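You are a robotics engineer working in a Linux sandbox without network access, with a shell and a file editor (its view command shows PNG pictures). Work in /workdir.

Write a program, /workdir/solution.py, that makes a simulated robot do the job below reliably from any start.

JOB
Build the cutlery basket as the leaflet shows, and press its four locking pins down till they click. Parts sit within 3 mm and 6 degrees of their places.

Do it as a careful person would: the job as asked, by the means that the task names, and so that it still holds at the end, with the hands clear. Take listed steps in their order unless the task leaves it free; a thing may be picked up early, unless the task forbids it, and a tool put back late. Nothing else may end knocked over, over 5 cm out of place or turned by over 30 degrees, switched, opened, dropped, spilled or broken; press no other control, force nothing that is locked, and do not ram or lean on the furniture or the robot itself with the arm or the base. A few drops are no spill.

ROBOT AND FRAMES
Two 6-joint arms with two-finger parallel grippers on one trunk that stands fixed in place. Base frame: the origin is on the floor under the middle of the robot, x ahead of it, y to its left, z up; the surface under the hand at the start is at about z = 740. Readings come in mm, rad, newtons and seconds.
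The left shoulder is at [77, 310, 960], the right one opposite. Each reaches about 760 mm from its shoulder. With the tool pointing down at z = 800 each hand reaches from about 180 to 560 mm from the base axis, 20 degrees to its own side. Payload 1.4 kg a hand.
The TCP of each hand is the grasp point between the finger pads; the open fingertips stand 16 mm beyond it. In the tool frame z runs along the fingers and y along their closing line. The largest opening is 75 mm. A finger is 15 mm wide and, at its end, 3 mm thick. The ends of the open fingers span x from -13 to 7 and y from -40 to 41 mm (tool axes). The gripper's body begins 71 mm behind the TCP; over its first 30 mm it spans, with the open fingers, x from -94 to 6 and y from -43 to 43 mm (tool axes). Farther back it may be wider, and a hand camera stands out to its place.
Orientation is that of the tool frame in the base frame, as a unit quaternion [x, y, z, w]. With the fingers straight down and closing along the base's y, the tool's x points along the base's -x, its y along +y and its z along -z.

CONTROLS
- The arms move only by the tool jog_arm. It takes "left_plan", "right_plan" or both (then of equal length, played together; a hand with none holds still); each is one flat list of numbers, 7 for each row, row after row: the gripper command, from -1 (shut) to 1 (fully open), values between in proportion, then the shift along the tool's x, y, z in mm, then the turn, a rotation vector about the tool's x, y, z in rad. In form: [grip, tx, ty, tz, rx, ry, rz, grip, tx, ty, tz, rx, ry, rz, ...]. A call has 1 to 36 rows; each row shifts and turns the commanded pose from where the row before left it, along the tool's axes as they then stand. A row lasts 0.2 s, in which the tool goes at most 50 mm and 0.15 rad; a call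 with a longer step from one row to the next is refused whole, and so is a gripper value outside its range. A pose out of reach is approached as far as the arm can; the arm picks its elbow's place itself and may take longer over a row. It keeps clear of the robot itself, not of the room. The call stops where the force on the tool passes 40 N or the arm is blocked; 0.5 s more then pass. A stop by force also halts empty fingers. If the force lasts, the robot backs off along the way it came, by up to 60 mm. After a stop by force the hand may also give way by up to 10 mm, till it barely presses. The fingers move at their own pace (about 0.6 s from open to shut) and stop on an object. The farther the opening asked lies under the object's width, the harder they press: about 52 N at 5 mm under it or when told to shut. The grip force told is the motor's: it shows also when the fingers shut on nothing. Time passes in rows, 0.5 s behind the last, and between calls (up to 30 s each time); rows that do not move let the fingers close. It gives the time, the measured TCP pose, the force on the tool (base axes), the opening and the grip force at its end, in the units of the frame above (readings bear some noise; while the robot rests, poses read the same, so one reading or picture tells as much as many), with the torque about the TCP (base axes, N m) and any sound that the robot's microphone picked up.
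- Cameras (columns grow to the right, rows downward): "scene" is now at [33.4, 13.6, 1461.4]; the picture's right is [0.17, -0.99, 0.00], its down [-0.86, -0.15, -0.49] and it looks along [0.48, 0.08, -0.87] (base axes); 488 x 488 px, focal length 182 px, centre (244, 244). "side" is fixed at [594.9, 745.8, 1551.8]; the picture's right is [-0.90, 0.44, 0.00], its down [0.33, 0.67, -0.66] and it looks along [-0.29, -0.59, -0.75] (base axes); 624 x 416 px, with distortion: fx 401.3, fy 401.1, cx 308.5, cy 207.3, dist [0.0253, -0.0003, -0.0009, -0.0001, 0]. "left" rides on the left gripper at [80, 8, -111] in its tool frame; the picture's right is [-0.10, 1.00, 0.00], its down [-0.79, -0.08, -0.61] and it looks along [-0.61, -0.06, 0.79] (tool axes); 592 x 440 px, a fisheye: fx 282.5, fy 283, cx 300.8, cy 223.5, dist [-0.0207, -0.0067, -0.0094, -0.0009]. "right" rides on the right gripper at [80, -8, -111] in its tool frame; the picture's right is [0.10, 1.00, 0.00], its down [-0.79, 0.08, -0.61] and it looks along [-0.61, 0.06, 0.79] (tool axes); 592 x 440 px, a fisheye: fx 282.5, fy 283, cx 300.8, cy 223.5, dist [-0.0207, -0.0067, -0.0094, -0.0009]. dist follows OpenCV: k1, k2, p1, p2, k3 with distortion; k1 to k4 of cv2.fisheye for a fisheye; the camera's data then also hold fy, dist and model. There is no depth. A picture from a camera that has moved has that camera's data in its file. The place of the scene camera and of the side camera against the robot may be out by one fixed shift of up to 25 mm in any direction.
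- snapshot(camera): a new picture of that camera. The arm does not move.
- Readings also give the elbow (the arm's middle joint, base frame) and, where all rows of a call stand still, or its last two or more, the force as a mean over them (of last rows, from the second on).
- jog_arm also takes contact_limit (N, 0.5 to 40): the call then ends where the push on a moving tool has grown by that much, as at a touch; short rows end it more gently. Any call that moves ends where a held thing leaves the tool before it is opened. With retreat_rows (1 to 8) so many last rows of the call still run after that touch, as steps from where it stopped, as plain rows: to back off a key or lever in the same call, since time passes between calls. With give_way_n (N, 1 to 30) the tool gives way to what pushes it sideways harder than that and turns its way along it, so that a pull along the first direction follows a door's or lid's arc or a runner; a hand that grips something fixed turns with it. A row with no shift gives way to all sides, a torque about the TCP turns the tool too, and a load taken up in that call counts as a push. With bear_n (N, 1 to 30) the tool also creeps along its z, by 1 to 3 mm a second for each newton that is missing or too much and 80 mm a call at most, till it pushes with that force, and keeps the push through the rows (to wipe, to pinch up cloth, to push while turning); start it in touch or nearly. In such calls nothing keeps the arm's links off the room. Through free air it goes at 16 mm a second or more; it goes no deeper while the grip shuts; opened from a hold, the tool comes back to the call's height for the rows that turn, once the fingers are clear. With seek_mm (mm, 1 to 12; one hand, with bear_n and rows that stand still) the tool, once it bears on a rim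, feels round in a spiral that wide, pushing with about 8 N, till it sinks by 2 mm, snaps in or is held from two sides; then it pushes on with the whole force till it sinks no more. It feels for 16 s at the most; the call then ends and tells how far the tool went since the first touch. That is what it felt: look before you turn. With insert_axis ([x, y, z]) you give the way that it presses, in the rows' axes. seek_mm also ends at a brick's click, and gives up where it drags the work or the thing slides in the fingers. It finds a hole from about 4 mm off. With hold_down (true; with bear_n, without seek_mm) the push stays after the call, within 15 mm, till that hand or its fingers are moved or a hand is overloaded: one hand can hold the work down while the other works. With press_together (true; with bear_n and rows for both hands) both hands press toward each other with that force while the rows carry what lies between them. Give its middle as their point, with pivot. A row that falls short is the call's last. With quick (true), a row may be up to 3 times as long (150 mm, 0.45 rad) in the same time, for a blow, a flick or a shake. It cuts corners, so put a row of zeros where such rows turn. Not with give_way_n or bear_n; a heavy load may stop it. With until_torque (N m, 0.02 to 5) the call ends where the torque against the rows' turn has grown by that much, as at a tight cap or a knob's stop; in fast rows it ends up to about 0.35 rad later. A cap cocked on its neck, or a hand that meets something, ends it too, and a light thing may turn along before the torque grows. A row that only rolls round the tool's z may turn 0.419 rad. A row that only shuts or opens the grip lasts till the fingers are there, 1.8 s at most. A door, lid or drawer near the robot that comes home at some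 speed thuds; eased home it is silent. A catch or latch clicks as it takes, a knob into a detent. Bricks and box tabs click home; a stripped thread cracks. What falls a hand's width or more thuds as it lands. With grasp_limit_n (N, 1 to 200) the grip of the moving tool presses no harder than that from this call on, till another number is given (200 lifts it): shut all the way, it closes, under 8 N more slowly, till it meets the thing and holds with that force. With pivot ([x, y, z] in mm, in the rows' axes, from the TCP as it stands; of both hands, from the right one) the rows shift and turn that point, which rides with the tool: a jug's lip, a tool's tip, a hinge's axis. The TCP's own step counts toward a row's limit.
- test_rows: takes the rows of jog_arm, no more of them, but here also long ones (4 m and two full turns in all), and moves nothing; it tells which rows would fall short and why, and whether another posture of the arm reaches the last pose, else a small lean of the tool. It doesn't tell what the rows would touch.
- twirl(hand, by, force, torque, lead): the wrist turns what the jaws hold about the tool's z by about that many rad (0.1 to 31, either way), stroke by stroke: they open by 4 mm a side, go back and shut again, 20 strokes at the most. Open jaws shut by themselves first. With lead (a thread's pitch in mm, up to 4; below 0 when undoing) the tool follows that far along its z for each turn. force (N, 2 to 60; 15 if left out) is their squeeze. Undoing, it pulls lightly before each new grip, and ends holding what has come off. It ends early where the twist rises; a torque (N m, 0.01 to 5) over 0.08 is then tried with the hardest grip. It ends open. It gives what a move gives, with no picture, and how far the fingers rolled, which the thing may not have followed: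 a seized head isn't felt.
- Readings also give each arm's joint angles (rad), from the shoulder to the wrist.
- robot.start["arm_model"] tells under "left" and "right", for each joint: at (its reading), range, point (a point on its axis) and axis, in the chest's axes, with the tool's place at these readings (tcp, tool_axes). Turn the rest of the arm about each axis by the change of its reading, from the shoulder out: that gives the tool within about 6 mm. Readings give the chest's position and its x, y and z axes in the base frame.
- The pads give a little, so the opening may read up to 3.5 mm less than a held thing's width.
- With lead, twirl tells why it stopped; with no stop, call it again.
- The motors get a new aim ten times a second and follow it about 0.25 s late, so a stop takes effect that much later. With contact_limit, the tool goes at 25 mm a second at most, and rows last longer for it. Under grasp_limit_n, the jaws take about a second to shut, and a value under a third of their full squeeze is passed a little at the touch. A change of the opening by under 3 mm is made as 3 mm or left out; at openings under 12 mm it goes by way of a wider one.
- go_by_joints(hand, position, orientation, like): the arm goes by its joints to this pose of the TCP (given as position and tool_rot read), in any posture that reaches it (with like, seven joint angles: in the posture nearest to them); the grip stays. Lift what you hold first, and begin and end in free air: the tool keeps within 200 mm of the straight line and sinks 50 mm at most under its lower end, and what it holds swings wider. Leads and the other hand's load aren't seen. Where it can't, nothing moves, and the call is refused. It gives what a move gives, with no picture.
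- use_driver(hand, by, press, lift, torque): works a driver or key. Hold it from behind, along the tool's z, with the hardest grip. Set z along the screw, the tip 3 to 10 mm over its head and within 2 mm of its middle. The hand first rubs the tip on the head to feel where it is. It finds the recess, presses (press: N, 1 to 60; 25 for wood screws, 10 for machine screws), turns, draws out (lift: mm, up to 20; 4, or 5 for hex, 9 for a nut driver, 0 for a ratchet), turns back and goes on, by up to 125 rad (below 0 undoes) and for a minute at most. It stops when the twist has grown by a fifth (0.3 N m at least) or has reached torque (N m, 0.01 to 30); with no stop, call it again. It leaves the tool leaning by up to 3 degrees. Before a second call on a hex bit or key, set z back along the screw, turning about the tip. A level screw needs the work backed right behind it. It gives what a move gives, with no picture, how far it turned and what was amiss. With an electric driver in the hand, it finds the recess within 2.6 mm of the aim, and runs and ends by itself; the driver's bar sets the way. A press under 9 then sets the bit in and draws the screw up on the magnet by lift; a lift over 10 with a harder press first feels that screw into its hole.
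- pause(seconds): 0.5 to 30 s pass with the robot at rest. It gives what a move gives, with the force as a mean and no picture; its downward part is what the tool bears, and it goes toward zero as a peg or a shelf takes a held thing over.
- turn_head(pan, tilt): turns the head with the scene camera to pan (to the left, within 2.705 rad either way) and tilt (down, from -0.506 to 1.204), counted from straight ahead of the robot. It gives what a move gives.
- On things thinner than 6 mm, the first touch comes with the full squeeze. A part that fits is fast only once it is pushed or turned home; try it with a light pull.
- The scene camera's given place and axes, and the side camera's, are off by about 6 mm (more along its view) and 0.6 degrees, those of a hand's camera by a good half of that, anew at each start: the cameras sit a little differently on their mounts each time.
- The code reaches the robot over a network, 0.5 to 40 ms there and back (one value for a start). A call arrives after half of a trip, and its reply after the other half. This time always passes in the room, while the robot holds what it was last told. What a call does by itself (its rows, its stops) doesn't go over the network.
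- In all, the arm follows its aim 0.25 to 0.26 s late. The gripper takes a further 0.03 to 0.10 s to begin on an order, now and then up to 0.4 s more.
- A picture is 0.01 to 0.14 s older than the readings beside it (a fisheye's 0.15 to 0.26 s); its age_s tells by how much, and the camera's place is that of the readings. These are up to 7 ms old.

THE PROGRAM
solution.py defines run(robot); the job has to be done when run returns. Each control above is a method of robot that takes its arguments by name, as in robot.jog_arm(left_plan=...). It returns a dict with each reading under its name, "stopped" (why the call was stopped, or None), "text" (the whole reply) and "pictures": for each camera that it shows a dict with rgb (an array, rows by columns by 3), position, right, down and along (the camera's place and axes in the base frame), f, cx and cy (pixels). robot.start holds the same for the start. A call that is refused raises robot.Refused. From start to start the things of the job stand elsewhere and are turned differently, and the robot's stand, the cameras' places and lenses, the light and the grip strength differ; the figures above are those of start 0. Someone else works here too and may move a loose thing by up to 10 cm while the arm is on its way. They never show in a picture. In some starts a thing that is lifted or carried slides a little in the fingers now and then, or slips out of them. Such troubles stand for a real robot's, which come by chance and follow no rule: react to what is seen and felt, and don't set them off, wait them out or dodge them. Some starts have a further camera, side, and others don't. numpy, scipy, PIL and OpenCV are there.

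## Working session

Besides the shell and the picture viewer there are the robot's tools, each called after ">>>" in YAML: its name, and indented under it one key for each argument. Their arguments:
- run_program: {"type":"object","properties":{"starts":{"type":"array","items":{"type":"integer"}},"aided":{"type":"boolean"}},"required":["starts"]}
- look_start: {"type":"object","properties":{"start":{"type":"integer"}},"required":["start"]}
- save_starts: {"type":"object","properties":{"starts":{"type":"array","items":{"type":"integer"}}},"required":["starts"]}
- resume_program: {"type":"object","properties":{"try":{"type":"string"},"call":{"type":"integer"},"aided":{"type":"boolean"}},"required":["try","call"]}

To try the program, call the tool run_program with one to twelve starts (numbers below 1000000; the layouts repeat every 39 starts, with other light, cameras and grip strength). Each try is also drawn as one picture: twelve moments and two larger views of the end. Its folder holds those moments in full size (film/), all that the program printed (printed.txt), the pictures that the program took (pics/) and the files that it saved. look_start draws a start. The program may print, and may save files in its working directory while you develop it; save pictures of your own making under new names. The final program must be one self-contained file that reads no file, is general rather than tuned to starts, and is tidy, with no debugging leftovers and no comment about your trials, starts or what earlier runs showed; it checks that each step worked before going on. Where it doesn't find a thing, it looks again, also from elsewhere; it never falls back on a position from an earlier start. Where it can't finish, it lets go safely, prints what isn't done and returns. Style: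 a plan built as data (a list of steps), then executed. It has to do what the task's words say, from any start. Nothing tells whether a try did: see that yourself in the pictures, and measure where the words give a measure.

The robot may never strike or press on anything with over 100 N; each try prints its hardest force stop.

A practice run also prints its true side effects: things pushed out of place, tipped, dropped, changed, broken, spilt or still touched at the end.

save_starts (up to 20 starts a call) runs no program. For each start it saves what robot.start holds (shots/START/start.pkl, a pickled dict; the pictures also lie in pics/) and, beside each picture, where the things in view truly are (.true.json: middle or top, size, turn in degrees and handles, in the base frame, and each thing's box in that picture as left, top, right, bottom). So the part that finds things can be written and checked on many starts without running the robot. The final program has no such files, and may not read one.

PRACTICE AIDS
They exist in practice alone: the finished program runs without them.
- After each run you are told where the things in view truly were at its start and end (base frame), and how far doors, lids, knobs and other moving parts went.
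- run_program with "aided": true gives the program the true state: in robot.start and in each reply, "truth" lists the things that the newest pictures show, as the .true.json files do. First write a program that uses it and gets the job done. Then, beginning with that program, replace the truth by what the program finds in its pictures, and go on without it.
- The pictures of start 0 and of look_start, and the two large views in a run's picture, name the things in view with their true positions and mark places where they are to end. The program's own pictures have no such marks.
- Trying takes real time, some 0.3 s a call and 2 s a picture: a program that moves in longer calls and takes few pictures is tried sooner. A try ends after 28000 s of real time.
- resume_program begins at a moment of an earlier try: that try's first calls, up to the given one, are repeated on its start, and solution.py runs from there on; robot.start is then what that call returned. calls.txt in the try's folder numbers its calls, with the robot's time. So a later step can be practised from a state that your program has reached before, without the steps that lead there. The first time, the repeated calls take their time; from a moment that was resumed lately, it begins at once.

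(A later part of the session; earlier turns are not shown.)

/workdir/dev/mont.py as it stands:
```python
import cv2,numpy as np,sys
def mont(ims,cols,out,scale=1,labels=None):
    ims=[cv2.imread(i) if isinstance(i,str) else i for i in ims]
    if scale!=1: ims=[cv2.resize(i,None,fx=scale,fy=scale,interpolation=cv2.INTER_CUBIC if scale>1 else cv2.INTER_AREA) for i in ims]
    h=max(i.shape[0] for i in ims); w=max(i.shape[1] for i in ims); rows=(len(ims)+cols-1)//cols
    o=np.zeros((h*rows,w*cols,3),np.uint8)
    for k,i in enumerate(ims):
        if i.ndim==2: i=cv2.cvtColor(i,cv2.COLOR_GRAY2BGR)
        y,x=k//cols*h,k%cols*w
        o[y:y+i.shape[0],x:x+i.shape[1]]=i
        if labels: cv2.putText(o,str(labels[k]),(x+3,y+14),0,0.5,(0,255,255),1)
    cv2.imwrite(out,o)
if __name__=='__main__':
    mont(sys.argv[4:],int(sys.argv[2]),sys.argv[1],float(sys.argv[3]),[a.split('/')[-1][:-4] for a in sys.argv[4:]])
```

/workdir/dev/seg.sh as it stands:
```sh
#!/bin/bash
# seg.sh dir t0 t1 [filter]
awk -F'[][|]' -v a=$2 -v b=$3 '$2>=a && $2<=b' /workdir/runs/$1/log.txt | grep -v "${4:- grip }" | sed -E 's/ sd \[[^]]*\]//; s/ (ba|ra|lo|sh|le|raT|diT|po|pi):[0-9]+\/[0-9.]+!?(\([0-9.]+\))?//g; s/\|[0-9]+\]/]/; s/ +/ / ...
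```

```bash
cd /workdir; cat src/h_grips.py; cat src/g_plan.py
```

```text
# ---------------------------------------------------------------- grips and seats

PAD_X, HOVER = -3.0, 35.0
STANCE_SHARES = np.array([(3, 0, 0), (1.5, 1.5, 0), (0, 3, 0), (0, 2, 1), (0, 1, 2), (0, 0, 3)]) / 3


def pinch(point, tilt, reach, yaw=0.0):
    """The tool's pose with the pads round a point, which lies so far beyond the TCP."""
    return at(*point, yaw) @ turned(tilt * Y) @ DOWN @ at(-PAD_X, 0, -reach)


def spins(count):
    return np.array([at(yaw=yaw) for yaw in np.arange(count) * 2 * np.pi / count])


class Handling:
    """How a kind of thing is held and fitted.

    grips: tool poses in its frame, each with a cost, the width that the pads hold, and the opening
    for coming and going.  turns: the turns that leave it looking the same.  lift: how far it comes
    straight up.  points: what has to meet its seat.  spots: where to press to bring each of those
    down.  force: the push that seats it."""

    def __init__(self, grips, turns, lift, points, spots, force):
        self.grips, self.costs, self.widths, self.gaps = (np.array(column) for column in zip(*grips))
        self.turns, self.upright_turns, self.flat = turns, turns[turns[:, 2, 2] > 0], len(turns) == 2
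        self.points, self.spots = np.array(points, float), np.array(spots, float)
        self.lift, self.force = lift, force


def divider_handling(half):
    grips = [(pinch((x, 0, DIVIDER_HIGH - 12), tilt * DEG, 6), (x / 60) ** 2 + (tilt / 28) ** 2, DIVIDER_THICK, 24)
             for x in np.arange(-96, 97, 12) if abs(x) < half - 28 for tilt in range(-45, 46, 15)]
    return Handling(grips, spins(2), 45, [(-half, 0, 0), (half, 0, 0)], [(30 - half, 0, DIVIDER_HIGH), (half - 30, 0, DIVIDER_HIGH)], 6)


def frame_handling(wall, height, reach, longs, shorts, gap, lift):
    """Basket and rail are held by a long or a short wall, as near to its middle as can be."""
    x, y = BASKET_HALF - wall / 2
    places = [((u, sign * y, height), 0, u) for u in longs for sign in (-1, 1)]
    places += [((sign * x, u, height), np.pi / 2, np.hypot(u, 45)) for u in shorts for sign in (-1, 1)]
    grips = [(pinch(place, tilt * DEG, reach, yaw) @ at(z=-abs(tilt) / 9), (off / 50) ** 2 + (tilt / 28) ** 2, wall, gap)
             for place, yaw, off in places for tilt in range(-45, 46, 15)]
    return Handling(grips, spins(2), lift, np.insert(CORNERS, 2, 0, axis=1), np.insert(np.sign(CORNERS) * (100, y), 2, RAIL_HIGH, axis=1), 6)


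def post_handling():
    grips = [(pinch((0, 0, z), tilt * DEG, reach), (tilt / 35) ** 2 + (reach / 9) ** 2 + abs(z - 10) / 20 + 12 / (gap - 24), 2 * POST_RADIUS, gap)
             for tilt in np.unique(np.outer((-1, 1), (0, 15, 30, 40, 50, 60, 65, 70, 75, 80, 85, 90)))
             for z in (0, 10, 16) for reach in (2, 8, 12) for gap in (28, 32, 42)]
    return Handling(grips, np.vstack([spins(24), spins(24) @ turned(np.pi * X)]), 40, [-POST_LONG / 2 * Z], [POST_LONG / 2 * Z], 8)


def pin_handling():
    """A pin is held by its head or, where that can't be reached, by its shaft."""
    grips = [(pinch((0, 0, PIN_LONG - 8), tilt * DEG, reach), (tilt / 35) ** 2 + (reach / 6) ** 2 + 12 / (gap - 24) - 1.7, 2 * HEAD_RADIUS, gap)
             for tilt in range(-90, 91, 10) for reach in (6, 11) for gap in (30, 40)]
    head, fingers = Solids([(rod_shape(HEAD_RADIUS, PIN_LONG - HEAD_HIGH, PIN_LONG), np.eye(4))]), gripper_balls("right", 2 * PIN_RADIUS)
    for z, tilt, reach in combos((12, 35, 60), np.arange(-165, 166, 15), (7, 13)):
        grip = pinch((0, 0, z), tilt * DEG, reach)
        if (head.distance(apply(grip, fingers[:, :3])) - fingers[:, 3]).min() > 4:
            grips.append((grip, 5 + (reach / 8) ** 2 + abs(z - 60) / 25 + abs(abs(tilt) - 90) / 60, 2 * PIN_RADIUS, 22))
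    return Handling(grips, spins(24), 55, [0 * Z], [PIN_LONG * Z], 2)


HANDLING = {
    "long divider": divider_handling(133),
    "short divider": divider_handling(98),
    "post": post_handling(),
    "rail": frame_handling(RAIL_BAR, 7, 11, range(-80, 81, 20), range(-40, 41, 20), 32, 120),
    "pin": pin_handling(),
    "basket": frame_handling(RIBBED_WALL, BASKET_HIGH - 16, 4, (-34, 34), (0,), 36, 40),
}


@dataclass
class Seat:
    """Where the fingers leave a thing: its pose on another thing or, with none, in the base frame.

    It slides in by depth and is caught after catch of that; then it still stands proud by so much.
    The toll is what it costs to take the thing on from there."""
    base: Thing
    offset: np.ndarray
    depth: float = 0.0
    catch: float = 0.0
    proud: float = 0.0
    toll: float = 0.0

    @property
    def pose(self):
        return self.base.pose @ self.offset if self.base else self.offset

    def misfit(self, thing):
        """How far each of a thing's points lies from its final place."""
        way, local = HANDLING[thing.kind], inverse(self.pose) @ thing.pose
        poses = way.turns @ local if way.flat else local @ way.turns
        offsets = apply(poses, way.points) - way.points + self.proud * Z
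        return offsets[norm(offsets).max(-1).argmin()]

    def holds(self, thing):
        """Whether the thing is in the seat, if not all the way."""
        misfit = self.misfit(thing)
        return not thing.hand and norm(misfit[:, :2]).max() < 5 and -8 < misfit[:, 2].min() < self.proud + max(self.depth - 4, 8)


def seat_of(thing):
    """The place where a thing now rests, as a seat to put it back in."""
    if thing.base is None:
        return Seat(None, thing.pose)
    return Seat(thing.base, inverse(thing.base.pose) @ thing.pose, min(HANDLING[thing.kind].lift, 55) - 20, 7)


class Stances:
    """The ways for an arm to have a thing at a pose, and to come down on it from a height.

    costs holds one value for each grip and turn."""

    def __init__(self, arm, pose, turns, grips, gaps, height, solids, shunned=()):
        self.arm, self.gaps, self.solids, self.known = arm, np.array(gaps), solids.near(pose[:3, 3], 480), {}
        self.poses = pose @ turns @ grips[:, None]
        extremes = gripper_balls(arm.side, 0)[-38:]
        hopeful = (apply(self.poses, extremes[:, :3])[..., 2] - extremes[:, 3]).min(-1) > TABLE
        hopeful[hopeful] = solve_joints(arm.side, self.poses[hopeful])[1] > -0.05
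        hopeful &= abs(self.poses[..., 2, 1]) < 0.6
        self.joints, self.costs = np.zeros(hopeful.shape + (3, 6)), np.full(hopeful.shape, np.inf)
        if hopeful.any():
            joints, margins = arm.joints_for(raised(self.poses[hopeful][:, None], np.array([0, 22, height])))
            self.joints[hopeful] = joints
            self.costs[hopeful] = np.where(margins.min(-1) > LEAST_MARGIN, awkwardness(joints, margins).mean(-1), np.inf)
        self.costs += 8 * self.poses[..., 2, 1] ** 2
        for tool in shunned:
            self.costs += 4 * np.exp(-5 * ((self.poses - tool)[..., :3, :3] ** 2).sum((-1, -2)))

    def best(self, grip):
        """The best turn for a grip, and its cost; a light brush against something is dear but allowed."""
        def tightness(index):
            gap = clearance(self.arm, STANCE_SHARES @ self.joints[grip][index], self.gaps[grip], self.solids).min(-1)
            return np.where(gap > -3.6, 3 / np.clip(gap, 0.8, 12) + 5 * np.maximum(0.8 - gap, 0), np.inf)
        if grip not in self.known:
            index, cost = cheapest(self.costs[grip], tightness, batch=8)
            self.known[grip] = (index[0] if index else None), cost
        return self.known[grip]


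@dataclass
class Errand:
    """An arm takes a thing, turned so, with a grip, to a seat."""
    cost: float
    arm: Arm
    thing: Thing
    turn: np.ndarray
    grip: np.ndarray
    width: float
    gap: float
    seat: Seat


def best_errand(world, things, seats, limit=np.inf):
    """The easiest way to get one of some things of a kind to one of the seats, or None."""
    way, best = HANDLING[things[0].kind], None
    for arm, thing in itertools.product(world.hands, things):
        picks = Stances(arm, thing.pose, way.turns, way.grips, way.gaps, max(way.lift, HOVER + 15),
                        world.solids(world.hands), thing.misses)
        for seat in seats if picks.costs.min() < limit else ():
            places = Stances(arm, seat.pose, way.upright_turns, way.grips, way.gaps, seat.depth + HOVER,
                             world.solids([*world.hands, thing]))
            costs = way.costs + seat.toll
            bounds = costs + picks.costs.min(1) + places.costs.min(1)
            for grip in np.argsort(bounds):
                if bounds[grip] >= limit:
                    break
                turn, cost = picks.best(grip)
                if costs[grip] + cost + places.costs[grip].min() < limit:
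                    cost += costs[grip] + places.best(grip)[1]
                    if cost < limit:
                        best = Errand(cost, arm, thing, way.turns[turn], way.grips[grip], way.widths[grip], way.gaps[grip], seat)
                        limit = cost
    return best


def reach_costs(arm, way, poses, height):
    """For each of some poses of a thing and each grip, the cost of the easiest turn; obstacles are left out."""
    tools = poses[:, None, None] @ way.turns[::1 if way.flat else 2] @ way.grips[:, None]
    return np.max([awkwardness(*solve_joints(arm.side, moved(tools, z * Z))) for z in (0, height)], 0).min(-1)


# ---------------------------------------------------------------- planning

DOWN = turned(np.pi * Y)
LEAST_MARGIN = 0.07
SIGHT = unit([-0.22, 0, 0.97])


def arm_balls(arm, joints, opening, cargo=()):
    """Centres and radii of balls that cover the gripper, the wrist and the things given with their poses in the tool."""
    balls = np.vstack([gripper_balls(arm.side, opening)] + [
        np.column_stack([apply(pose, shape.balls()[:, :3]), shape.balls()[:, 3]]) for shape, pose in cargo])
    _, points, hinges = chain(arm.side, joints)
    elbow, wrist, centre = (points[..., i, :] for i in (2, 3, 4))
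    links = [centre + 65 * arm.outward * hinges[..., 4, :], *(wrist + share * (elbow - wrist) for share in (0, 0.3, 0.6, 0.9))]
    return np.concatenate([apply(arm.tool_at(joints), balls[:, :3]), np.stack(links, -2)], -2), np.append(balls[:, 3], [50] * 5)


def clearance(arm, joints, opening, solids, cargo=()):
    """The least gap between the arm and the table, the solids or its own upper arm, for each posture."""
    centres, radii = arm_balls(arm, joints, opening, cargo)
    points = chain(arm.side, joints)[1]
    offsets, upper = centres[..., :-4, :] - points[..., 1:2, :], unit(points[..., 2:3, :] - points[..., 1:2, :])
    own = norm(offsets - np.clip(dot(offsets, upper), 0, UPPER_ARM)[..., None] * upper) - 45 - radii[:-4]
    return np.minimum((np.minimum(solids.distance(centres), centres[..., 2] - TABLE) - radii).min(-1), own.min(-1))


def awkwardness(joints, margin):
    """The cost of a posture: near the joints' ends and with the wrist bent far, the arm works less well."""
    cost = 0.25 / np.maximum(margin, 0.01) + 0.15 * joints[..., 5] ** 2 + 0.8 * (joints[..., 4] - np.pi / 2) ** 2
    return np.where(margin > 0.03, cost, np.inf)


def cheapest(costs, extra_cost, most=400, batch=20):
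    """The index with the least sum of a known cost and one that is dear to work out, and that sum."""
    order = np.argsort(costs, axis=None)[:most]
    best, least = None, np.inf
    for first in range(0, len(order), batch):
        some = order[first:first + batch]
        some = some[costs.flat[some] < least]
        if not len(some):
            break
        sums = costs.flat[some] + extra_cost(np.unravel_index(some, costs.shape))
        if sums.min() < least:
            best, least = np.unravel_index(some[sums.argmin()], costs.shape), sums.min()
    return best, least


def way_to(arm, goal, solids, cargo=(), room=18.0):
    """Joint angles that lead to those of the goal and keep clear of everything."""
    def escapes(joints):
        pose = forward(arm.side, joints)
        inward = unit((sided(arm.side, at(*SHOULDER)) - pose)[:3, 3] * [1, 1, 0])
        poses = [frame(rot(pitch * np.cross(Z, inward)) @ pose[:3, :3], pose[:3, 3] + up * Z + back * inward)
                 for up, back, pitch in combos((0, 45, 100, 170), (-50, 0, 70, 150), (0, 0.4))]
        options, margins = solve_joints(arm.side, np.array(poses))
        return np.vstack([joints, options[margins > 0.04]])

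    def length(a, b):
        return norm((a - b) * [400, 400, 300, 200, 200, 100])

    ends = np.array([arm.joints, goal])
    gaps = clearance(arm, ends, arm.gap, solids, cargo)

    def shortfall(a, b):
        path = np.linspace(a, b, 2 + int(length(a, b) / 22))
        places = forward(arm.side, path)[:, None, :3, 3]
        needed = np.minimum(room, (gaps - 3 + 0.12 * norm(places - forward(arm.side, ends)[:, :3, 3])).min(1))
        return max(0.0, (needed - clearance(arm, path, arm.gap, solids, cargo)).max())

    firsts, lasts = escapes(arm.joints), escapes(goal)
    lengths = length(arm.joints, firsts)[:, None] + length(firsts[:, None], lasts) + length(lasts, goal)
    known, best = {}, (np.inf, None)
    for i, j in zip(*np.unravel_index(np.argsort(lengths, axis=None), lengths.shape)):
        legs = (((i, None), arm.joints, firsts[i]), ((None, j), lasts[j], goal), ((i, j), firsts[i], lasts[j]))
        worst = 0.0
        for key, a, b in legs:
            if worst < best[0] and len(known) < 260:
                known[key] = known[key] if key in known else shortfall(a, b)
            worst = max(worst, known.get(key, np.inf))
        if worst < best[0]:
            best = worst, np.vstack([np.linspace(a, b, 12)[1:] for _, a, b in (legs[0], legs[2], legs[1])])
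        if worst == 0:
            break
    if best[0] > 0.6 * room:
        raise Trouble(f"the {arm.side} arm finds no free way")
    return best[1]


def vantage(arm, target, solids, cargo, distance, steepness=90 * DEG, keep_off=None, wish=None):
    """Joint angles at which the hand's camera looks at a place from about this far and this steeply."""
    tilts, headings, rolls, spans = combos(np.arange(0, 76, 12) * DEG, np.arange(0, 360, 24) * DEG,
                                           np.arange(0, 360, 30) * DEG, np.array([0.85, 1, 1.2, 1.5, 1.9]) * distance).T
    axes = rot(tilts[:, None] * np.stack([np.cos(headings), np.sin(headings), 0 * tilts], -1)) @ rot(rolls[:, None] * Z) @ DOWN[:3, :3]
    sights = axes @ SIGHT
    eyes = target - spans[:, None] * sights
    poses = frame(axes, eyes - axes @ arm.mount[:3, 3])
    joints, margins = solve_joints(arm.side, poses)
    costs = (awkwardness(joints, margins) + 6 * np.log(spans / distance) ** 2 + 6 * (np.arcsin(-sights[:, 2]) - steepness) ** 2
             + 0.3 * norm(joints - arm.joints) + (wish(sights) if wish else 0))

    def extra_cost(index):
        joints, margin = arm.joints_for(poses[index])
        gap = clearance(arm, joints, arm.gap, solids, cargo)
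        if keep_off:
            gap = np.minimum(gap, clearance(arm, joints, arm.gap, keep_off) - 15)
        hidden = [solids.hide(eye, (target + 0.25 * (eye - target))[None])[0] for eye in eyes[index]]
        return np.where((margin > LEAST_MARGIN) & (gap > 28), 3.0 * np.array(hidden), np.inf)

    best, _ = cheapest(costs, extra_cost, 1200)
    return None if best is None else arm.joints_for(poses[best])[0]
```

```bash
cd /workdir; mkdir -p old; cp -r src old/src_b4; for s in 1 15 37; do dev/seg.sh 019_start$s 0 3000 | awk '/FIT pin/{n++} n>=1 && !/PRESS/{print} /PRESS pin/{exit}' | grep -E "FIT|push|TRUEMOVE|TAKE" | cut -c1-130 | head -44; echo; done
```

```text
[665] FIT pin seat [521.1 -128.9 798.3] basket
[685] push 3 [517.1 -132.8 854.2] F [2.3 0.9 0.2]
[686] push 0 [519.8 -131.8 855.6] F [1.9 0.9 -0.5]
[689] push 3 [520.8 -129.6 841.4] F [-0.5 -0.9 0.2]
[691] push 0 [521.6 -130.6 841.6] F [-2. 0.1 -1.4]
[694] push 2 [530.9 -127.1 812.8] F [-1.9 -0.8 10.]
[696] push 0 [531.2 -127.2 813.] F [-3. -1.7 9.]
[710] TRUEMOVE rail tray [435. -340. 762.] [448. -341. 762.]
[720] FIT pin seat [521.6 52.9 798.3] basket
[742] push 3 [518.5 48.4 857.4] F [2.3 1.3 0.8]
[743] push 0 [520.5 48.2 859.2] F [1.4 1.3 -0.5]
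[746] push 3 [519.5 49.8 846.2] F [1.1 1.4 -1.1]
[748] push 0 [521.3 48.7 847.4] F [2.5 0.7 -0.7]
[752] push 2 [534.7 59.8 824.7] F [-2. -1.2 10.8]
[753] push 0 [535.6 60.1 825.1] F [-2.5 -2.6 8.4]
[767] TRUEMOVE rail tray [448. -341. 762.] [448. -333. 762.]
[778] FIT pin seat [269.2 51.1 799.1] basket
[812] push 3 [268.3 48.4 858.4] F [0.6 1.1 0.3]
[813] push 0 [269.1 49.3 859.1] F [0.2 1.9 0.1]
[816] push 3 [268.7 49.5 842.2] F [-0.1 1.1 1.9]
[817] push 0 [269.8 50.3 843.4] F [0.7 0.4 0.5]
[821] push 2 [270. 53.1 807.1] F [-0.9 -0.8 8.6]
[822] push 0 [270.4 53.1 807.1] F [-1.5 -3. 6.8]
[839] TRUEMOVE rail tray [448. -333. 762.] [448. -325. 762.]
[849] FIT pin seat [270.3 -131.1 799.5] basket
[853] TRUEMOVE rail tray [448. -325. 762.] [449. -313. 762.]
[870] push 3 [269.9 -133.5 856.7] F [0.1 1.5 0.]
[871] push 0 [270.4 -133.8 857.2] F [-0.1 -0.5 -0.2]
[874] push 3 [269.6 -132.7 846.6] F [0.9 1.3 0.7]
[876] push 0 [270.3 -133.6 846.6] F [1.6 0.7 0.]
[879] push 2 [269.9 -131.7 803.6] F [-0.4 -0.7 8.2]
[881] push 0 [270.1 -131.7 803.7] F [-0.5 -0.9 8.1]

[824] FIT pin seat [504.3 142.3 798.7] basket
[843] push 3 [499.7 137.3 853.9] F [1.5 1.7 -0.1]
[845] push 0 [502.8 138.7 857.1] F [1. 0. -0.8]
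[848] push 3 [502.9 137.3 846.5] F [2.6 2.5 0.9]
[850] push 0 [503.1 138.3 847.3] F [1.3 2.1 -0.8]
[854] push 2 [510.2 147.4 814.6] F [-2.1 -1.8 7.]
[855] push 0 [510.3 147.7 815.2] F [-3.4 -3.9 3.6]
[870] TRUEMOVE rail tray [486. -279. 762.] [502. -280. 762.]
[886] FIT pin seat [502.5 -109. 798.9] basket
[890] TRUEMOVE rail tray [502. -280. 762.] [503. -267. 762.]
[906] push 3 [499.4 -110.8 856.7] F [2.2 1.7 1.3]
[908] push 0 [501.9 -109.7 860.9] F [2. 0.6 0.5]
[911] push 3 [500.2 -110.8 839.5] F [0.3 -0.3 0.6]
[913] push 0 [500.5 -110. 841.] F [-1.2 -0.6 -1.3]
[916] push 2 [502. -109.6 796.3] F [0.4 0.3 6.2]
[918] push 0 [502.5 -109.6 796.9] F [0.5 0. 5.3]
[942] FIT pin seat [323.4 144.6 799.] basket
[964] push 3 [320.3 140.8 856.5] F [1.6 2.7 0.1]
[965] push 0 [321.9 142.4 858.5] F [1.8 1.9 0.9]
[968] push 3 [321.3 140.7 842.7] F [1.2 0.5 -0.4]
[970] push 0 [321.5 141.5 844.1] F [-0.6 -2.1 -2.1]
[973] push 2 [327.6 156. 824.9] F [-2.1 -1.8 10.4]
[974] push 0 [328. 156.1 825.3] F [-2.2 -3. 8.]
[993] TRUEMOVE rail tray [503. -267. 762.] [503. -262. 762.]
[1006] FIT pin seat [321.6 -112.6 798.4] basket
[1011] TRUEMOVE rail tray [503. -262. 762.] [504. -259. 762.]
[1032] push 3 [321.7 -110.6 866.5] F [0.3 -0.2 4.4]
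[1043] push 3 [320.3 -111.6 857.9] F [0.7 0.4 0.4]
[1044] push 0 [320.4 -113.1 858.3] F [0.9 -0.3 0.7]
[1047] push 3 [320.9 -113.8 841.2] F [0.1 0.3 1.]
[1049] push 0 [320.2 -114.8 841.8] F [-0.9 -0.9 -0.4]
[1052] push 2 [321.4 -112.2 803.6] F [-0.4 0.4 9.1]
[1054] push 0 [321.5 -112.2 803.6] F [-1.8 -1.6 9.4]

[975] FIT pin seat [503.3 92.1 798.9] basket
[998] push 3 [498.6 88.7 849.] F [1.4 1.3 1.3]
[999] push 0 [500.7 90.7 851.5] F [0.5 0.6 -0.6]
[1002] push 3 [501.8 88. 847.3] F [0.6 1.9 -0.2]
[1004] push 0 [501.9 90.2 848.4] F [1.6 1.9 -1.3]
[1008] push 2 [509.1 97.6 811.6] F [-2.3 -1.1 8.]
[1009] push 0 [509.6 98. 812.2] F [-2.5 -1.9 6.5]
[1023] TRUEMOVE rail tray [485. -390. 762.] [482. -376. 762.]
[1036] FIT pin seat [500.6 -159.8 798.5] basket
[1039] TRUEMOVE rail tray [482. -376. 762.] [483. -371. 762.]
[1053] push 3 [497.5 -160.6 858.8] F [1.8 1.3 0.2]
[1055] push 0 [498.7 -160.2 860.3] F [1.7 -0.1 0.2]
[1058] push 3 [496.9 -161.4 846.2] F [2.1 1.4 0.2]
[1059] push 0 [498.8 -159.3 847.1] F [1.8 1.4 -0.3]
[1063] push 2 [513. -156.2 824.3] F [-2. -0.5 12.3]
[1064] push 0 [513.6 -156.2 824.5] F [-1.4 -1. 12.5]
[1089] FIT pin seat [321. 94.4 799.7] basket
[1110] push 3 [319.3 91.6 859.9] F [1.9 2. 0.4]
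[1112] push 0 [319.4 92.2 860.7] F [0.7 0.4 -0.3]
[1115] push 3 [318.1 90.9 839.5] F [0. 0.8 0.2]
[1116] push 0 [318.8 91.6 839.9] F [0.5 -0.6 -0.7]
[1120] push 2 [326. 99.4 817.] F [-1. -2.2 9.7]
[1121] push 0 [326.5 99.6 817.2] F [-1.9 -1.4 8.9]
[1134] TRUEMOVE rail tray [483. -371. 762.] [483. -366. 762.]
[1185] FIT pin seat [320.4 -158.9 799.2] basket
[1190] TRUEMOVE rail tray [483. -366. 762.] [483. -361. 762.]
[1210] push 3 [319.3 -160. 860.1] F [1.3 0.6 -0.2]
[1212] push 0 [320.5 -159.8 861.2] F [1.6 0.3 0.2]
[1214] push 3 [318.4 -159. 842.2] F [0.8 -0.7 0.6]
[1216] push 0 [318.5 -160.1 842.9] F [0.6 -0.1 0.5]
[1219] push 2 [319. -159.1 802.3] F [0.2 -1.2 8.1]
[1221] push 0 [318.9 -158.7 802.3] F [-0.5 -1.3 8.2]
```

```bash
cd /workdir; grep -E "v24[1-9]|v25[0-3]" runs/020_start76/log.txt | cut -c1-200; grep -B2 "isn't where" runs/020_start29/log.txt runs/020_start27/log.txt -h | cut -c1-200; cd runs/020_start76; python3 ../../dev/mont.py /tmp/m.png 2 1.3 v241.jpg v244.jpg v247.jpg v248.jpg
```

```text
[1288|693]   v241 l ba:173/0.64(2.6) pi:39/0.89(2.3) pi:58/0.19! rel [ 0.4  0.1 41.5] sd [0.2 0.2 0.1]  t-e [ 0.7  2.2 -1.8] tilt 1
[1296|699]   v242 l pi:58/0.19! rel [ 0.4  0.1 41.5] sd [0.2 0.2 0.1]  t-e [ 0.6  0.2 -2.8] tilt 2
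[1301|701]   v243 l ra:150/0.62(2.1) pi:58/0.19! rel [ 0.4  0.1 41.5] sd [0.2 0.2 0.1]  t-e [ 0.6  2.2 -2.8] tilt 0
[1304|703]   v244 l ba:182/0.64(1.2) pi:58/0.16! rel [ 2.2  0.4 38.7] sd [0.5 1.  0.8]  t-e [0.4 4.5 0.2] tilt 0
[1313|709]   v245 l ra:58/0.56(1.6) pi:58/0.16! rel [ 2.2  0.4 38.7] sd [0.5 1.  0.8]  t-e [0.4 4.5 0.2] tilt 0
[1316|711]   v246 l ra:178/0.41! pi:58/0.17! pi:58/0.16! le:54/0.38! rel [ 2.2  0.4 38.7] sd [0.5 1.  0.8]  t-e [-2.6  5.5 -6.9] tilt 0
[1321|713]   v247 l ba:184/0.60(4.0) pi:58/0.18! diT:31/0.31! le:73/0.52(1.8) rel [ 0.3 -0.2 36.2] sd [0.6 1.  0.7]  t-e [-2.8  4.5 -4.3] tilt 0
[1330|719]   v248 l ra:38/0.17! pi:58/0.18! po:21/0.34! rel [ 0.3 -0.2 36.2] sd [0.6 1.  0.7]  t-e [-2.8  4.5 -4.3] tilt 0
[1334|721]   v249 l ra:151/0.67(2.3) pi:58/0.18! rel [ 0.3 -0.2 36.2] sd [0.6 1.  0.7]  t-e [-2.8  4.5 -4.3] tilt 0
[1346|724]   v250 r pi:58/0.18! rel [ 0.3 -0.2 36.2] sd [1.3 1.3 1. ]  t-e [-2.8  4.5 -4.3] tilt 0
[1350|726]   v251 r pi:58/0.18! lo:25/0.77(2.4) le:47/0.13! rel [ 0.3 -0.2 36.2] sd [1.3 1.3 1. ]  t-e [-2.7  4.5 -4.3] tilt 0
[1359|729]   v252 l ra:123/0.67(2.5) pi:58/0.18! po:26/0.76(2.5) rel [ 0.3 -0.2 36.2] sd [1.3 1.3 1. ]  t-e [-2.7  4.4 -4.3] tilt 0
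[1365|731]   v253 l pi:58/0.18! rel [ 0.3 -0.2 36.2] sd [1.3 1.3 1. ]  t-e [-2.7  4.4 -4.3] tilt 0
[1122|634]   stance left [0.35, -0.2, -0.91] [ 4.   0.  15.5]
[1132|637]   v235 l ba:153/0.73(2.3) pi:62/0.14! rel [ 0.1  0.5 48.4] sd [0.2 0.2 0.1]  t-e [ -0.1   0.6 -11.4] tilt 0
[1132|637] PRINT Setback: the pin isn't where it was
--
[1228|692]   stance right [0.1, 0.18, -0.98] [ 4.   0.  15.5]
[1238|695]   v244 r ba:334/0.71(1.3) pi:54/0.27! rel [ 0.2 -0.7 41.4] sd [0.3 0.3 0.2]  t-e [  0.2   2.6 -13.2] tilt 0
[1238|695] PRINT Setback: the pin isn't where it was
--
[1109|646]   TEXT stops so far: 1
[1109|647]   v230 l ba:325/0.68(1.2) pi:61/0.21! rel [ 0.2 -0.4 49.1] sd [0.3 0.3 0.3]  t-e [  1.6   1.9 -13.1] tilt 0
[1109|647] PRINT Setback: the pin isn't where it was
```

View /tmp/m.png

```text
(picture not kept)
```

```bash
cd /workdir; cat src/c_view.py src/d_world.py
```

```text
# ---------------------------------------------------------------- pictures

def nudged(pose, step):
    return pose @ frame(rot(step[3:]), step[:3])


def root_of(cov):
    values, vectors = np.linalg.eigh(cov)
    return vectors * np.sqrt(np.maximum(values, 1e-14))


def tint(rgb, colour):
    """How much pixels have of a colour."""
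    red, green, blue = rgb[..., 0], rgb[..., 1], rgb[..., 2]
    if colour == BLUE:
        return blue - red
    if colour == YELLOW:
        return (red + green) / 2 - blue
    if colour == RED:
        return red - green
    return rgb.min(-1) if colour == WHITE else -rgb.max(-1)


class Solids:
    """Boxes and cylinders, each with its pose."""

    def __init__(self, placed):
        placed = [(shape.solids, pose) for shape, pose in placed]
        self.rows = np.vstack([np.zeros((0, 8))] + [rows for rows, _ in placed])
        self.axes = np.vstack([np.zeros((0, 3, 3))] + [np.tile(pose[:3, :3], (len(rows), 1, 1)) for rows, pose in placed])
        self.centres = np.vstack([np.zeros((0, 3))] + [apply(pose, rows[:, :3]) for rows, pose in placed])
        self.halves, self.round = self.rows[:, 3:6], self.rows[:, 6] > 0

    def near(self, place, reach):
        """Those of the solids that come so near to a place."""
        some, keep = Solids([]), norm(np.maximum(abs(self._local(place)) - self.halves, 0)) < reach
        vars(some).update({name: values[keep] for name, values in vars(self).items()})
        return some

    def _local(self, points):
        flat = points.reshape(-1, 3) @ self.axes.transpose(1, 0, 2).reshape(3, -1)
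        return flat.reshape(points.shape[:-1] + self.centres.shape) - np.einsum("si,sij->sj", self.centres, self.axes)

    def hide(self, eye, points, margin=0.0):
        """Which points lie behind a solid."""
        start = self._local(eye)
        way = self._local(points) - start + 1e-9
        halves = self.halves + margin
        first, second = (-halves - start) / way, (halves - start) / way
        enter, leave = np.minimum(first, second).max(-1), np.maximum(first, second).min(-1)
        square = dot(way[..., :2], way[..., :2])
        middle = -dot(start[..., :2], way[..., :2]) / square
        spread = middle ** 2 - (dot(start[..., :2], start[..., :2]) - halves[:, 0] ** 2) / square
        spread = np.sign(spread) * np.sqrt(abs(spread))
        enter = np.where(self.round, np.maximum(enter, middle - spread), enter)
        leave = np.where(self.round, np.minimum(leave, middle + spread), leave)
        return ((enter < leave) & (leave > 0) & (enter < 1)).any(-1)

    def distance(self, points):
        """How far points are from the nearest solid."""
        x, y, z = np.moveaxis(abs(self._local(points)).astype(np.float32), -1, 0)
        a, b, c = self.halves.T.astype(np.float32)
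        x, y, z = np.sqrt(x * x + self.round * y * y) - a, np.where(self.round, -a, y - b), z - c
        outside = np.sqrt(np.maximum(x, 0) ** 2 + np.maximum(y, 0) ** 2 + np.maximum(z, 0) ** 2)
        return (outside + np.minimum(np.maximum(np.maximum(x, y), z), 0)).min(-1, initial=1e3)


@dataclass
class Fit:
    """A shape fitted to a picture: the step from the guess, and what the edges tell of it."""
    step: np.ndarray
    weight: np.ndarray
    pull: np.ndarray
    points: int = 0
    support: float = 0.0
    used: bool = False

    @property
    def leap(self):
        return norm(self.step[:3]) / 2 + 100 * norm(self.step[3:5])


def merit(fits):
    """How well some fits bear out a guess, from 0 to 1; a few edge points prove little."""
    return sum(fit.points * fit.support for fit in fits) / (20 + sum(fit.points for fit in fits))


class View:
    """A picture from a hand's fisheye camera."""
    STEP = 0.5

    def __init__(self, picture):
        self.rgb = cv2.GaussianBlur(np.asarray(picture["rgb"], np.float32), (0, 0), 0.6)
        self.focal = np.array([picture["f"], picture["fy"]])
        self.centre = np.array([picture["cx"], picture["cy"]])
        self.dist = picture["dist"]
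        axes = rot(rotvec(np.transpose([picture["right"], picture["down"], picture["along"]])))
        self.pose = self.told_pose = frame(axes, picture["position"])
        self.hand, self.opening = None, 0.0
        rows, columns = np.indices(self.rgb.shape[:2])
        self.lens = (np.hypot(columns - self.centre[0], rows - self.centre[1]) < 277).astype(np.float32)
        self.lens[:2] = self.lens[-2:] = self.lens[:, :2] = self.lens[:, -2:] = 0
        self.free = self.lens

    def project(self, points):
        """Pixels of points that are given in the camera's frame."""
        radius = np.hypot(points[..., 0], points[..., 1]) + 1e-9
        angle = np.minimum(np.arctan2(radius, points[..., 2]), 1.25)
        bent = angle * np.polyval([*self.dist[::-1], 1], angle * angle)
        return self.centre + self.focal * points[..., :2] * (bent / radius)[..., None]

    def pixels(self, points):
        return self.project(apply(inverse(self.pose), points))

    @staticmethod
    def sample(image, pixels):
        flat = pixels.reshape(-1, 2).astype(np.float32)
        padded = np.vstack([flat, np.zeros((-len(flat) % 256 or 256, 2), np.float32)]).reshape(-1, 256, 2)
        values = cv2.remap(image, padded, None, cv2.INTER_LINEAR)
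        return values.reshape((-1,) + image.shape[2:])[:len(flat)].reshape(pixels.shape[:-1] + image.shape[2:])

    def outline(self, shape, pose, others, mask):
        """A shape's edge points in sight: pixel, normal, pixels per step of the pose, and their rows."""
        eye = self.pose[:3, 3]
        local = inverse(pose) @ self.pose
        rows = shape.outline(local[:3, 3])
        place, tangent, out = rows[:, :3], rows[:, 3:6], rows[:, 6:9]
        sight = unit(local[:3, 3] - place)
        across = np.cross(sight, tangent)
        steep = norm(across) > 0.2
        across = unit(across) * np.sign(dot(across, out))[:, None]
        pixel, ahead, aside = (self.project(apply(inverse(local), p)) for p in (place, place + tangent / 4, place + across / 4))
        normal = unit((ahead - pixel)[:, ::-1] * [1, -1])
        gain = 4 * dot(aside - pixel, normal)
        normal *= np.sign(gain)[:, None]
        keep = steep & (self.sample(mask, pixel) > 0.99)
        probe = apply(pose, place + 0.4 * across + 1.5 * sight)
        keep[keep] = ~Solids([(shape, pose)]).hide(eye, probe[keep], -0.1)
        keep[keep] = ~others.hide(eye, probe[keep], 0.6)
        slopes = abs(gain)[:, None] * np.hstack([across, np.cross(place, across)])
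        return pixel[keep], normal[keep], slopes[keep], rows[keep]

    def edges_near(self, pixel, normal, colours, reach, mask):
        """For each offset along the normals, the nearest edge of the right look and its strength."""
        offsets = np.arange(-reach - 2, reach + 2.1, self.STEP)
        places = pixel[:, None] + offsets[:, None] * normal[:, None]
        rgb = self.sample(self.rgb, places)
        contrast = np.zeros((len(pixel), len(offsets) - 6))
        slope = np.zeros_like(contrast)
        for colour in np.unique(colours):
            mine = colours == colour
            line = rgb[mine]
            inside, outside = line[:, :-6], line[:, 6:]
            if colour in (GREY, STEEL):
                slope[mine] = norm(line[:, 2:-4] - line[:, 4:-2])
                plain = np.clip((0.42 - np.ptp(inside, axis=-1) / (inside.max(-1) + 20)) / 0.12, 0, 1)
                contrast[mine] = 2.4 * slope[mine] * plain / (np.maximum(inside, outside).mean(-1) + 25)
            else:
                amount = tint(line, colour)
                slope[mine] = amount[:, 2:-4] - amount[:, 4:-2]
                level = np.maximum(abs(amount[:, :-6]), abs(amount[:, 6:]))
                coloured = np.clip(amount[:, :-6] / (inside.max(-1) + 15) / 0.15 - 1, 0, 1) if colour < WHITE else 1
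                contrast[mine] = 2 * slope[mine] * coloured / (level + 25)
        left, middle, right = slope[:, :-2], slope[:, 1:-1], slope[:, 2:]
        strength = np.clip((contrast[:, 1:-1] - 0.07) / 0.2, 0, 1)
        peak = (middle >= left) & (middle > right) & (strength > 0) & (self.sample(mask, places[:, 4:-4]) > 0.99)
        place = offsets[4:-4] + self.STEP * (right - left) / (2 * np.maximum(2 * middle - left - right, 1e-6))
        index = np.arange(peak.shape[1])
        before = np.maximum.accumulate(np.where(peak, index, -999), axis=1)
        after = np.minimum.accumulate(np.where(peak, index, 999)[:, ::-1], axis=1)[:, ::-1]
        nearest = np.clip(np.where(index - before < after - index, before, after), 0, index[-1])
        return np.take_along_axis(place * peak, nearest, 1), np.take_along_axis(strength * peak, nearest, 1)

    def fit(self, shape, pose, cov, others, mask=None):
        """Fits a shape's edges, starting from a pose that is known as well as cov tells."""
        mask = self.free if mask is None else mask
        root, found, dice = root_of(cov), np.zeros(6), np.random.default_rng(0)
        for spread in (1.0, 0.25, 0.0):
            pixel, normal, slopes, rows = self.outline(shape, nudged(pose, root @ found), others, mask)
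            if len(pixel) < 6:
                return Fit(np.zeros(6), np.zeros((6, 6)), np.zeros(6))
            gains = slopes @ root
            doubt = spread * np.percentile(norm(gains), 80)
            reach = int(np.clip(3 * doubt + 3, 3, 50))
            places, strengths = self.edges_near(pixel, normal, rows[:, 9], reach, mask)
            tries = found + 1.3 * spread * dice.normal(size=(int(np.clip(10 * doubt, 1, 70)), 6))
            tries[0] = found
            products = (gains[:, :, None] * gains[:, None]).reshape(-1, 36)
            points = np.arange(len(pixel))
            worth = min(1.0, 60 / len(pixel))
            for blur in np.geomspace(max(1.2, 0.7 * doubt), 0.7, 9 if spread else 4):
                shifts = (tries - found) @ gains.T
                index = np.clip(np.rint((shifts + reach) / self.STEP).astype(int), 0, places.shape[1] - 1)
                edge = places[points, index]
                near = strengths[points, index] * np.exp(-0.5 * ((edge - shifts) / (1.3 * blur)) ** 2)
                weights = near * worth / blur ** 2
                pulls = (weights * (edge + gains @ found)) @ gains
                tries = np.linalg.solve((weights @ products).reshape(-1, 6, 6) + np.eye(6), pulls[..., None])[..., 0]
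            best = np.argmax(worth * near.sum(1) - 0.4 * dot(tries, tries))
            guess, found = root @ found, tries[best]
        weights = weights[best]
        return Fit(root @ found, slopes.T @ (weights[:, None] * slopes), (weights * (edge[best] + slopes @ guess)) @ slopes,
                   len(pixel), near[best].mean())


# ---------------------------------------------------------------- the filter

# How far an arm may be out: the joints' zeros, their sag under weight, the arm's foot and the tool's
# place; then the rest, which changes slowly with posture, and the gears' play, which changes fast.
ARM_DOUBT = np.array([[0.008, 0.01, 0.006, 0.037, 0.022, 0.04], [0, 0.007, 0.005, 0.1, 0.2, 0],
                      [8.5, 2, 1, 0.005, 0.012, 0.001], [0.7, 0.5, 3.5, 0.001, 0.002, 0.005],
                      [0.7, 0.7, 0.5, 0.003, 0.0035, 0.002], [0.0024, 0.0006, 0.0006, 0.001, 0.001, 0.001]])
DRIFT_TRAVEL, PLAY_TRAVEL = 0.6, 0.015
MOUNT_DOUBT = np.array([2.2, 2.2, 3.8, 0.005, 0.005, 0.005])
EDGE_DOUBT = np.diag(np.repeat([0.15, 0.0007], 3) ** 2)
MIDDLE = np.array([400.0, 0.0, 750.0])


def doubts(level, height, tilt, yaw):
    return np.array([level, level, height, tilt, tilt, yaw])


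def corrected(pose, error):
    return frame(rot(error[..., 3:]) @ pose[..., :3, :3], pose[..., :3, 3] + error[..., :3])


SEAT_DOUBT = doubts(0.5, 0.7, 0.012, 0.003)


class Thing:
    """Its pose is given in the base frame or, while a hand holds it, in that tool's frame."""

    def __init__(self, kind, pose, index, base):
        self.kind, self.shape, self.own_pose, self.index = kind, SHAPES[kind], pose, index
        self.base, self.hand, self.fit = base, None, None
        self.lost, self.locked, self.haunts, self.misses = False, False, [], []

    @property
    def pose(self):
        return self.hand.tool() @ self.own_pose if self.hand else self.own_pose

    @property
    def place(self):
        return self.pose[:3, 3]

    @property
    def root(self):
        return self.base.root if self.base else self

    @property
    def missing(self):
        return self.lost or self.root.lost

    def rides_on(self, other):
        return self is other or (self.base is not None and self.base.rides_on(other))


class Hand:
    """What is known of an arm: its readings, and how far the truth lies from them."""

    def __init__(self, side, world, start):
        self.side, self.world, self.outward = side, world, 1 if side == "left" else -1
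        self.errors = np.zeros(ARM_DOUBT.size)
        self.index, self.mount_index = world.grow(ARM_DOUBT.ravel()), world.grow(MOUNT_DOUBT)
        self.joints = np.delete(start[side + "_joint angles"], 2)
        self.read(start)
        self.mount = self.told_mount = inverse(self.read_pose) @ View(start["pictures"][side]).told_pose
        world.hands.append(self)
        slopes = np.zeros((3, len(world.cov)))
        slopes[:, self.index] = self.error_terms(np.array([0.3, 0.4, 1.5, 1.1, np.pi / 2, 0]))[:3]
        world.update(slopes, np.eye(3) / 3.5 ** 2, np.zeros(3))
        world.prior = world.cov.copy()

    def read(self, reply):
        pose = forward(self.side, np.delete(reply[self.side + "_joint angles"], 2))
        pose[:3, 3] = reply[self.side + "_position"]
        self._arrive(pose, max(0.0, reply[self.side + "_opening"]))

    def recall(self, view):
        """Takes the arm to be where it was when it took a picture."""
        self._arrive(view.told_pose @ inverse(self.told_mount), view.opening)
        view.pose = self.camera()

    def _arrive(self, pose, opening):
        joints = solve_joints(self.side, pose)[0]
        travel = abs(joints - self.joints)
        kept = np.exp(-np.concatenate([np.full(6, norm(travel) / DRIFT_TRAVEL), travel / PLAY_TRAVEL]))
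        self.errors[-12:] *= kept
        self.world.fade(self.index[-12:], kept, ARM_DOUBT[-2:].ravel())
        self.joints, self.opening, self.read_pose, self.terms = joints, opening, pose, self.error_terms(joints)

    def error_terms(self, joints):
        """The TCP's shift and the tool's turn that each of the arm's errors gives."""
        pose, motions = forward(self.side, joints), joint_motions(self.side, joints)
        here = frame(origin=pose[..., :3, 3])
        terms = [motions, motions * gravity_loads(self.side, joints)[..., None, :],
                 adjoint(frame(origin=MIDDLE)), adjoint(pose), adjoint(here), motions]
        return adjoint(inverse(here)) @ np.concatenate(np.broadcast_arrays(*terms), -1)

    def tool(self):
        return corrected(self.read_pose, self.terms @ self.errors)

    def tool_at(self, joints):
        return corrected(forward(self.side, joints), self.error_terms(joints) @ self.errors)

    def joints_for(self, pose):
        """What the joints will read when the tool is truly at a pose, and how far that is from their ends."""
        joints, margin = solve_joints(self.side, corrected(pose, -self.terms @ self.errors))
        for _ in range(2):
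            joints, margin = solve_joints(self.side, corrected(pose, -self.error_terms(joints) @ self.errors))
        return joints, margin

    def parts(self):
        """The shapes that make up the arm, with their poses."""
        _, (_, shoulder, elbow, wrist, centre, _), hinges = chain(self.side, self.joints)
        return [(gripper_shape(self.side, self.opening), self.tool()), (UPPER_ARM_ROD, along(elbow - shoulder, shoulder)),
                (FOREARM_ROD, along(elbow - wrist, wrist + 20 * Z)), (WRIST_MOTOR, along(self.outward * hinges[4], centre))]

    def camera(self):
        return self.tool() @ self.mount

    def motion(self, of_camera=False):
        """How the tool or the camera moves with the filter's state."""
        motion = np.zeros((6, len(self.world.cov)))
        motion[:, self.index] = adjoint(frame(origin=self.tool()[:3, 3])) @ self.terms
        if of_camera:
            motion[:, self.mount_index] = adjoint(self.camera())
        return motion

    def mask(self, view):
        """The part of a picture that the gripper leaves free."""
        covered = np.zeros(view.lens.shape, np.uint8)
        for way, back, pad in finger_lines(self.side, self.opening):
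            corners = np.vstack([back, pad[0] + 2.2 * (pad[1] - pad[0]), pad[0], back[0] - 19 * X])
            outline = view.project(apply(inverse(self.mount), corners))
            cv2.fillPoly(covered, [np.rint(outline).astype(np.int32)], 1)
            covered[int(outline[len(back) - 1, 1]):, 105:495] = 1
        return view.lens * (cv2.dilate(covered, np.ones((7, 7), np.uint8)) == 0)


class World:
    """The poses of all things and the arms' errors, with their joint covariance."""

    def __init__(self):
        self.cov = self.prior = np.zeros((0, 0))
        self.things, self.hands = [], []
        self.fixtures = [(STAND, np.eye(4))]

    def forget(self):
        self.things, self.cov = [], self.prior.copy()
        for hand in self.hands:
            hand.errors, hand.mount = 0 * hand.errors, hand.told_mount

    def mistrust(self):
        """Allows that what was learnt of the arms is partly wrong."""
        self.cov[:len(self.prior), :len(self.prior)] += 0.04 * self.prior

    def grow(self, sigmas):
        index = len(self.cov) + np.arange(len(sigmas))
        self.cov = np.pad(self.cov, (0, len(sigmas)))
        self.cov[index, index] = np.square(sigmas)
        return index

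    def fade(self, index, kept, sigmas):
        self.cov[index] *= kept[:, None]
        self.cov[:, index] *= kept
        self.cov[index, index] += (1 - kept ** 2) * sigmas ** 2

    def of(self, *kinds):
        return [thing for thing in self.things if thing.kind in kinds]

    def family(self, thing):
        """A thing and all that rests on it."""
        return [rider for rider in self.things if rider.rides_on(thing)]

    def placed(self, without=()):
        """The shapes and poses of all things and arms but those named, and those that are lost."""
        arms = [part for hand in self.hands if hand not in without for part in hand.parts()]
        return [(thing.shape, thing.pose) for thing in self.things if thing not in without and not thing.missing] + arms + self.fixtures

    def solids(self, without=()):
        return Solids(self.placed(without))

    def motion(self, thing):
        motion = thing.hand.motion() if thing.hand else np.zeros((6, len(self.cov)))
        motion[:, thing.index] = adjoint(thing.pose)
        return motion

    def _tie(self, thing, pose, motion, sigmas):
        """From now on the thing's error is that motion, and a doubt of its own."""
        link = np.eye(len(self.cov))
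        link[thing.index] = np.linalg.solve(adjoint(pose), motion)
        self.cov = link @ self.cov @ link.T
        self.cov[thing.index, thing.index] += np.square(sigmas)

    def add(self, kind, pose, sigmas, base=None):
        thing = Thing(kind, pose, self.grow(np.zeros(6)), base)
        self.things.append(thing)
        self.put(thing, pose, sigmas, base)
        return thing

    def put(self, thing, pose, sigmas, base=None):
        """Forgets where a thing was; it is now believed to be at this pose, resting on base."""
        change = pose @ inverse(thing.pose)
        self._tie(thing, pose, self.motion(base) if base else np.zeros((6, len(self.cov))), sigmas)
        thing.own_pose, thing.base, thing.hand = pose, base, None
        for rider in self.things:
            if rider.base is thing:
                self.put(rider, change @ rider.pose, SEAT_DOUBT, thing)

    def turn_over(self, thing, turn):
        """Gives a thing another of the frames in which it looks the same."""
        self._tie(thing, thing.pose @ turn, self.motion(thing), np.zeros(6))
        thing.own_pose = thing.own_pose @ turn

    def hand_over(self, thing, hand, sigmas, base=None):
        """A hand takes the thing, or with None lets go of it."""
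        pose = thing.pose
        self._tie(thing, pose, self.motion(thing) - (hand.motion() if hand else 0), sigmas)
        thing.own_pose, thing.hand, thing.base = inverse(hand.tool()) @ pose if hand else pose, hand, base

    def regrip(self, thing, pose, spread):
        """The held thing now has this pose in the tool, give or take spread times a unit error."""
        self.cov[thing.index], self.cov[:, thing.index] = 0, 0
        self.cov[np.ix_(thing.index, thing.index)] = spread @ spread.T
        thing.own_pose = pose

    def loosen(self, thing, sigmas, pivot=None):
        """The thing may have moved by so much in its own or a pivot's frame, with all that rests on it."""
        spread = np.zeros((len(self.cov), 6))
        for rider in self.family(thing):
            spread[rider.index] = adjoint(inverse(rider.pose) @ (thing.pose if pivot is None else pivot)) * sigmas
        self.cov += spread @ spread.T

    def doubt(self, thing, base, points):
        """The largest standard error in where points of a thing are against another, along x, y and z."""
        motion = self.motion(thing) - (self.motion(base) if base else 0)
        slopes = adjoint(frame(origin=-apply(thing.pose, points)))[:, :3] @ motion
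        return np.sqrt(dot(slopes @ self.cov, slopes)).max(0)

    def update(self, slopes, weight, pull):
        """Takes in a measurement of slopes @ state, given by its normal equations."""
        cross = self.cov @ slopes.T
        gain = cross @ np.linalg.inv(np.eye(len(pull)) + weight @ slopes @ cross)
        self.cov -= gain @ weight @ cross.T
        self.cov = (self.cov + self.cov.T) / 2
        step = gain @ pull
        for thing in self.things:
            thing.own_pose = nudged(thing.own_pose, step[thing.index])
        for hand in self.hands:
            hand.errors += step[hand.index]
            hand.mount = nudged(hand.mount, step[hand.mount_index])

    def match(self, view, shape, pose, motion, others, mask=None, least=0.35):
        """Fits a shape to a picture and, where enough of its edges show, learns from that."""
        view.pose = view.hand.camera()
        slopes = np.linalg.solve(adjoint(pose), motion - view.hand.motion(of_camera=True))
        fit = view.fit(shape, pose, slopes @ self.cov @ slopes.T + EDGE_DOUBT, others, mask)
        if fit.points >= 12 and fit.support > least + 2.5 / fit.points + 0.025 * min(fit.leap, 5):
            soften = np.linalg.inv(np.eye(6) + fit.weight @ EDGE_DOUBT * (1 + fit.leap ** 2))
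            self.update(slopes, soften @ fit.weight, soften @ fit.pull)
            fit.used = True
        return fit

    def match_thing(self, view, thing, least=0.35):
        return self.match(view, thing.shape, thing.pose, self.motion(thing), self.solids([thing, view.hand]), None, least)

    def backing(self, views, things):
        """How well pictures bear out some things; nothing is learnt from them."""
        fits = []
        for view in views:
            view.hand.recall(view)
            fits += [self.match_thing(view, thing, least=1) for thing in things]
        return merit(fits)

    def reconsider(self, view, root, sigmas, bar, pivot=None):
        """Takes a thing to have moved if its support is under the bar, and far better at a pose within these doubts."""
        view.pose, cov = view.hand.camera(), self.cov.copy()
        witnesses = [rider for rider in self.family(root) if rider is root or "divider" in rider.kind]
        thing = max(witnesses, key=lambda rider: len(
            view.outline(rider.shape, rider.pose, self.solids([rider, view.hand]), view.free)[0]))
        stayed = self.match_thing(view, thing, least=1)
        if stayed.support < bar:
            self.loosen(root, sigmas, pivot)
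            strayed = self.match_thing(view, thing, least=1)
            if strayed.support > stayed.support + 0.12 and merit([strayed]) > max(merit([stayed]) + 0.1, 0.42):
                return self.see(view, [thing])
        self.cov = cov

    def view_of(self, hand, picture):
        """A picture just taken; the fingers in it tell how the camera sits."""
        view = View(picture)
        view.hand, view.opening = hand, hand.opening
        hand.recall(view)
        held = Solids([(thing.shape, thing.pose) for thing in self.things if thing.hand is hand])
        self.match(view, fingers_shape(hand.side, hand.opening), hand.tool(), hand.motion(), held, view.lens, 0.45)
        view.free, view.pose = hand.mask(view), hand.camera()
        return view

    def see(self, view, things):
        view.hand.recall(view)
        for thing in things:
            for _ in range(3):
                thing.fit = self.match_thing(view, thing)
                if not thing.fit.used or thing.fit.leap < 3:
                    break
        view.pose = view.hand.camera()

    def study(self, views, things):
        """Learns from several pictures, beginning with those that show the first of the things best."""
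        views = list(views)
        while views:
            best = max(views, key=lambda view: self.backing([view], things[:1]))
            views.remove(best)
            self.see(best, things)
```

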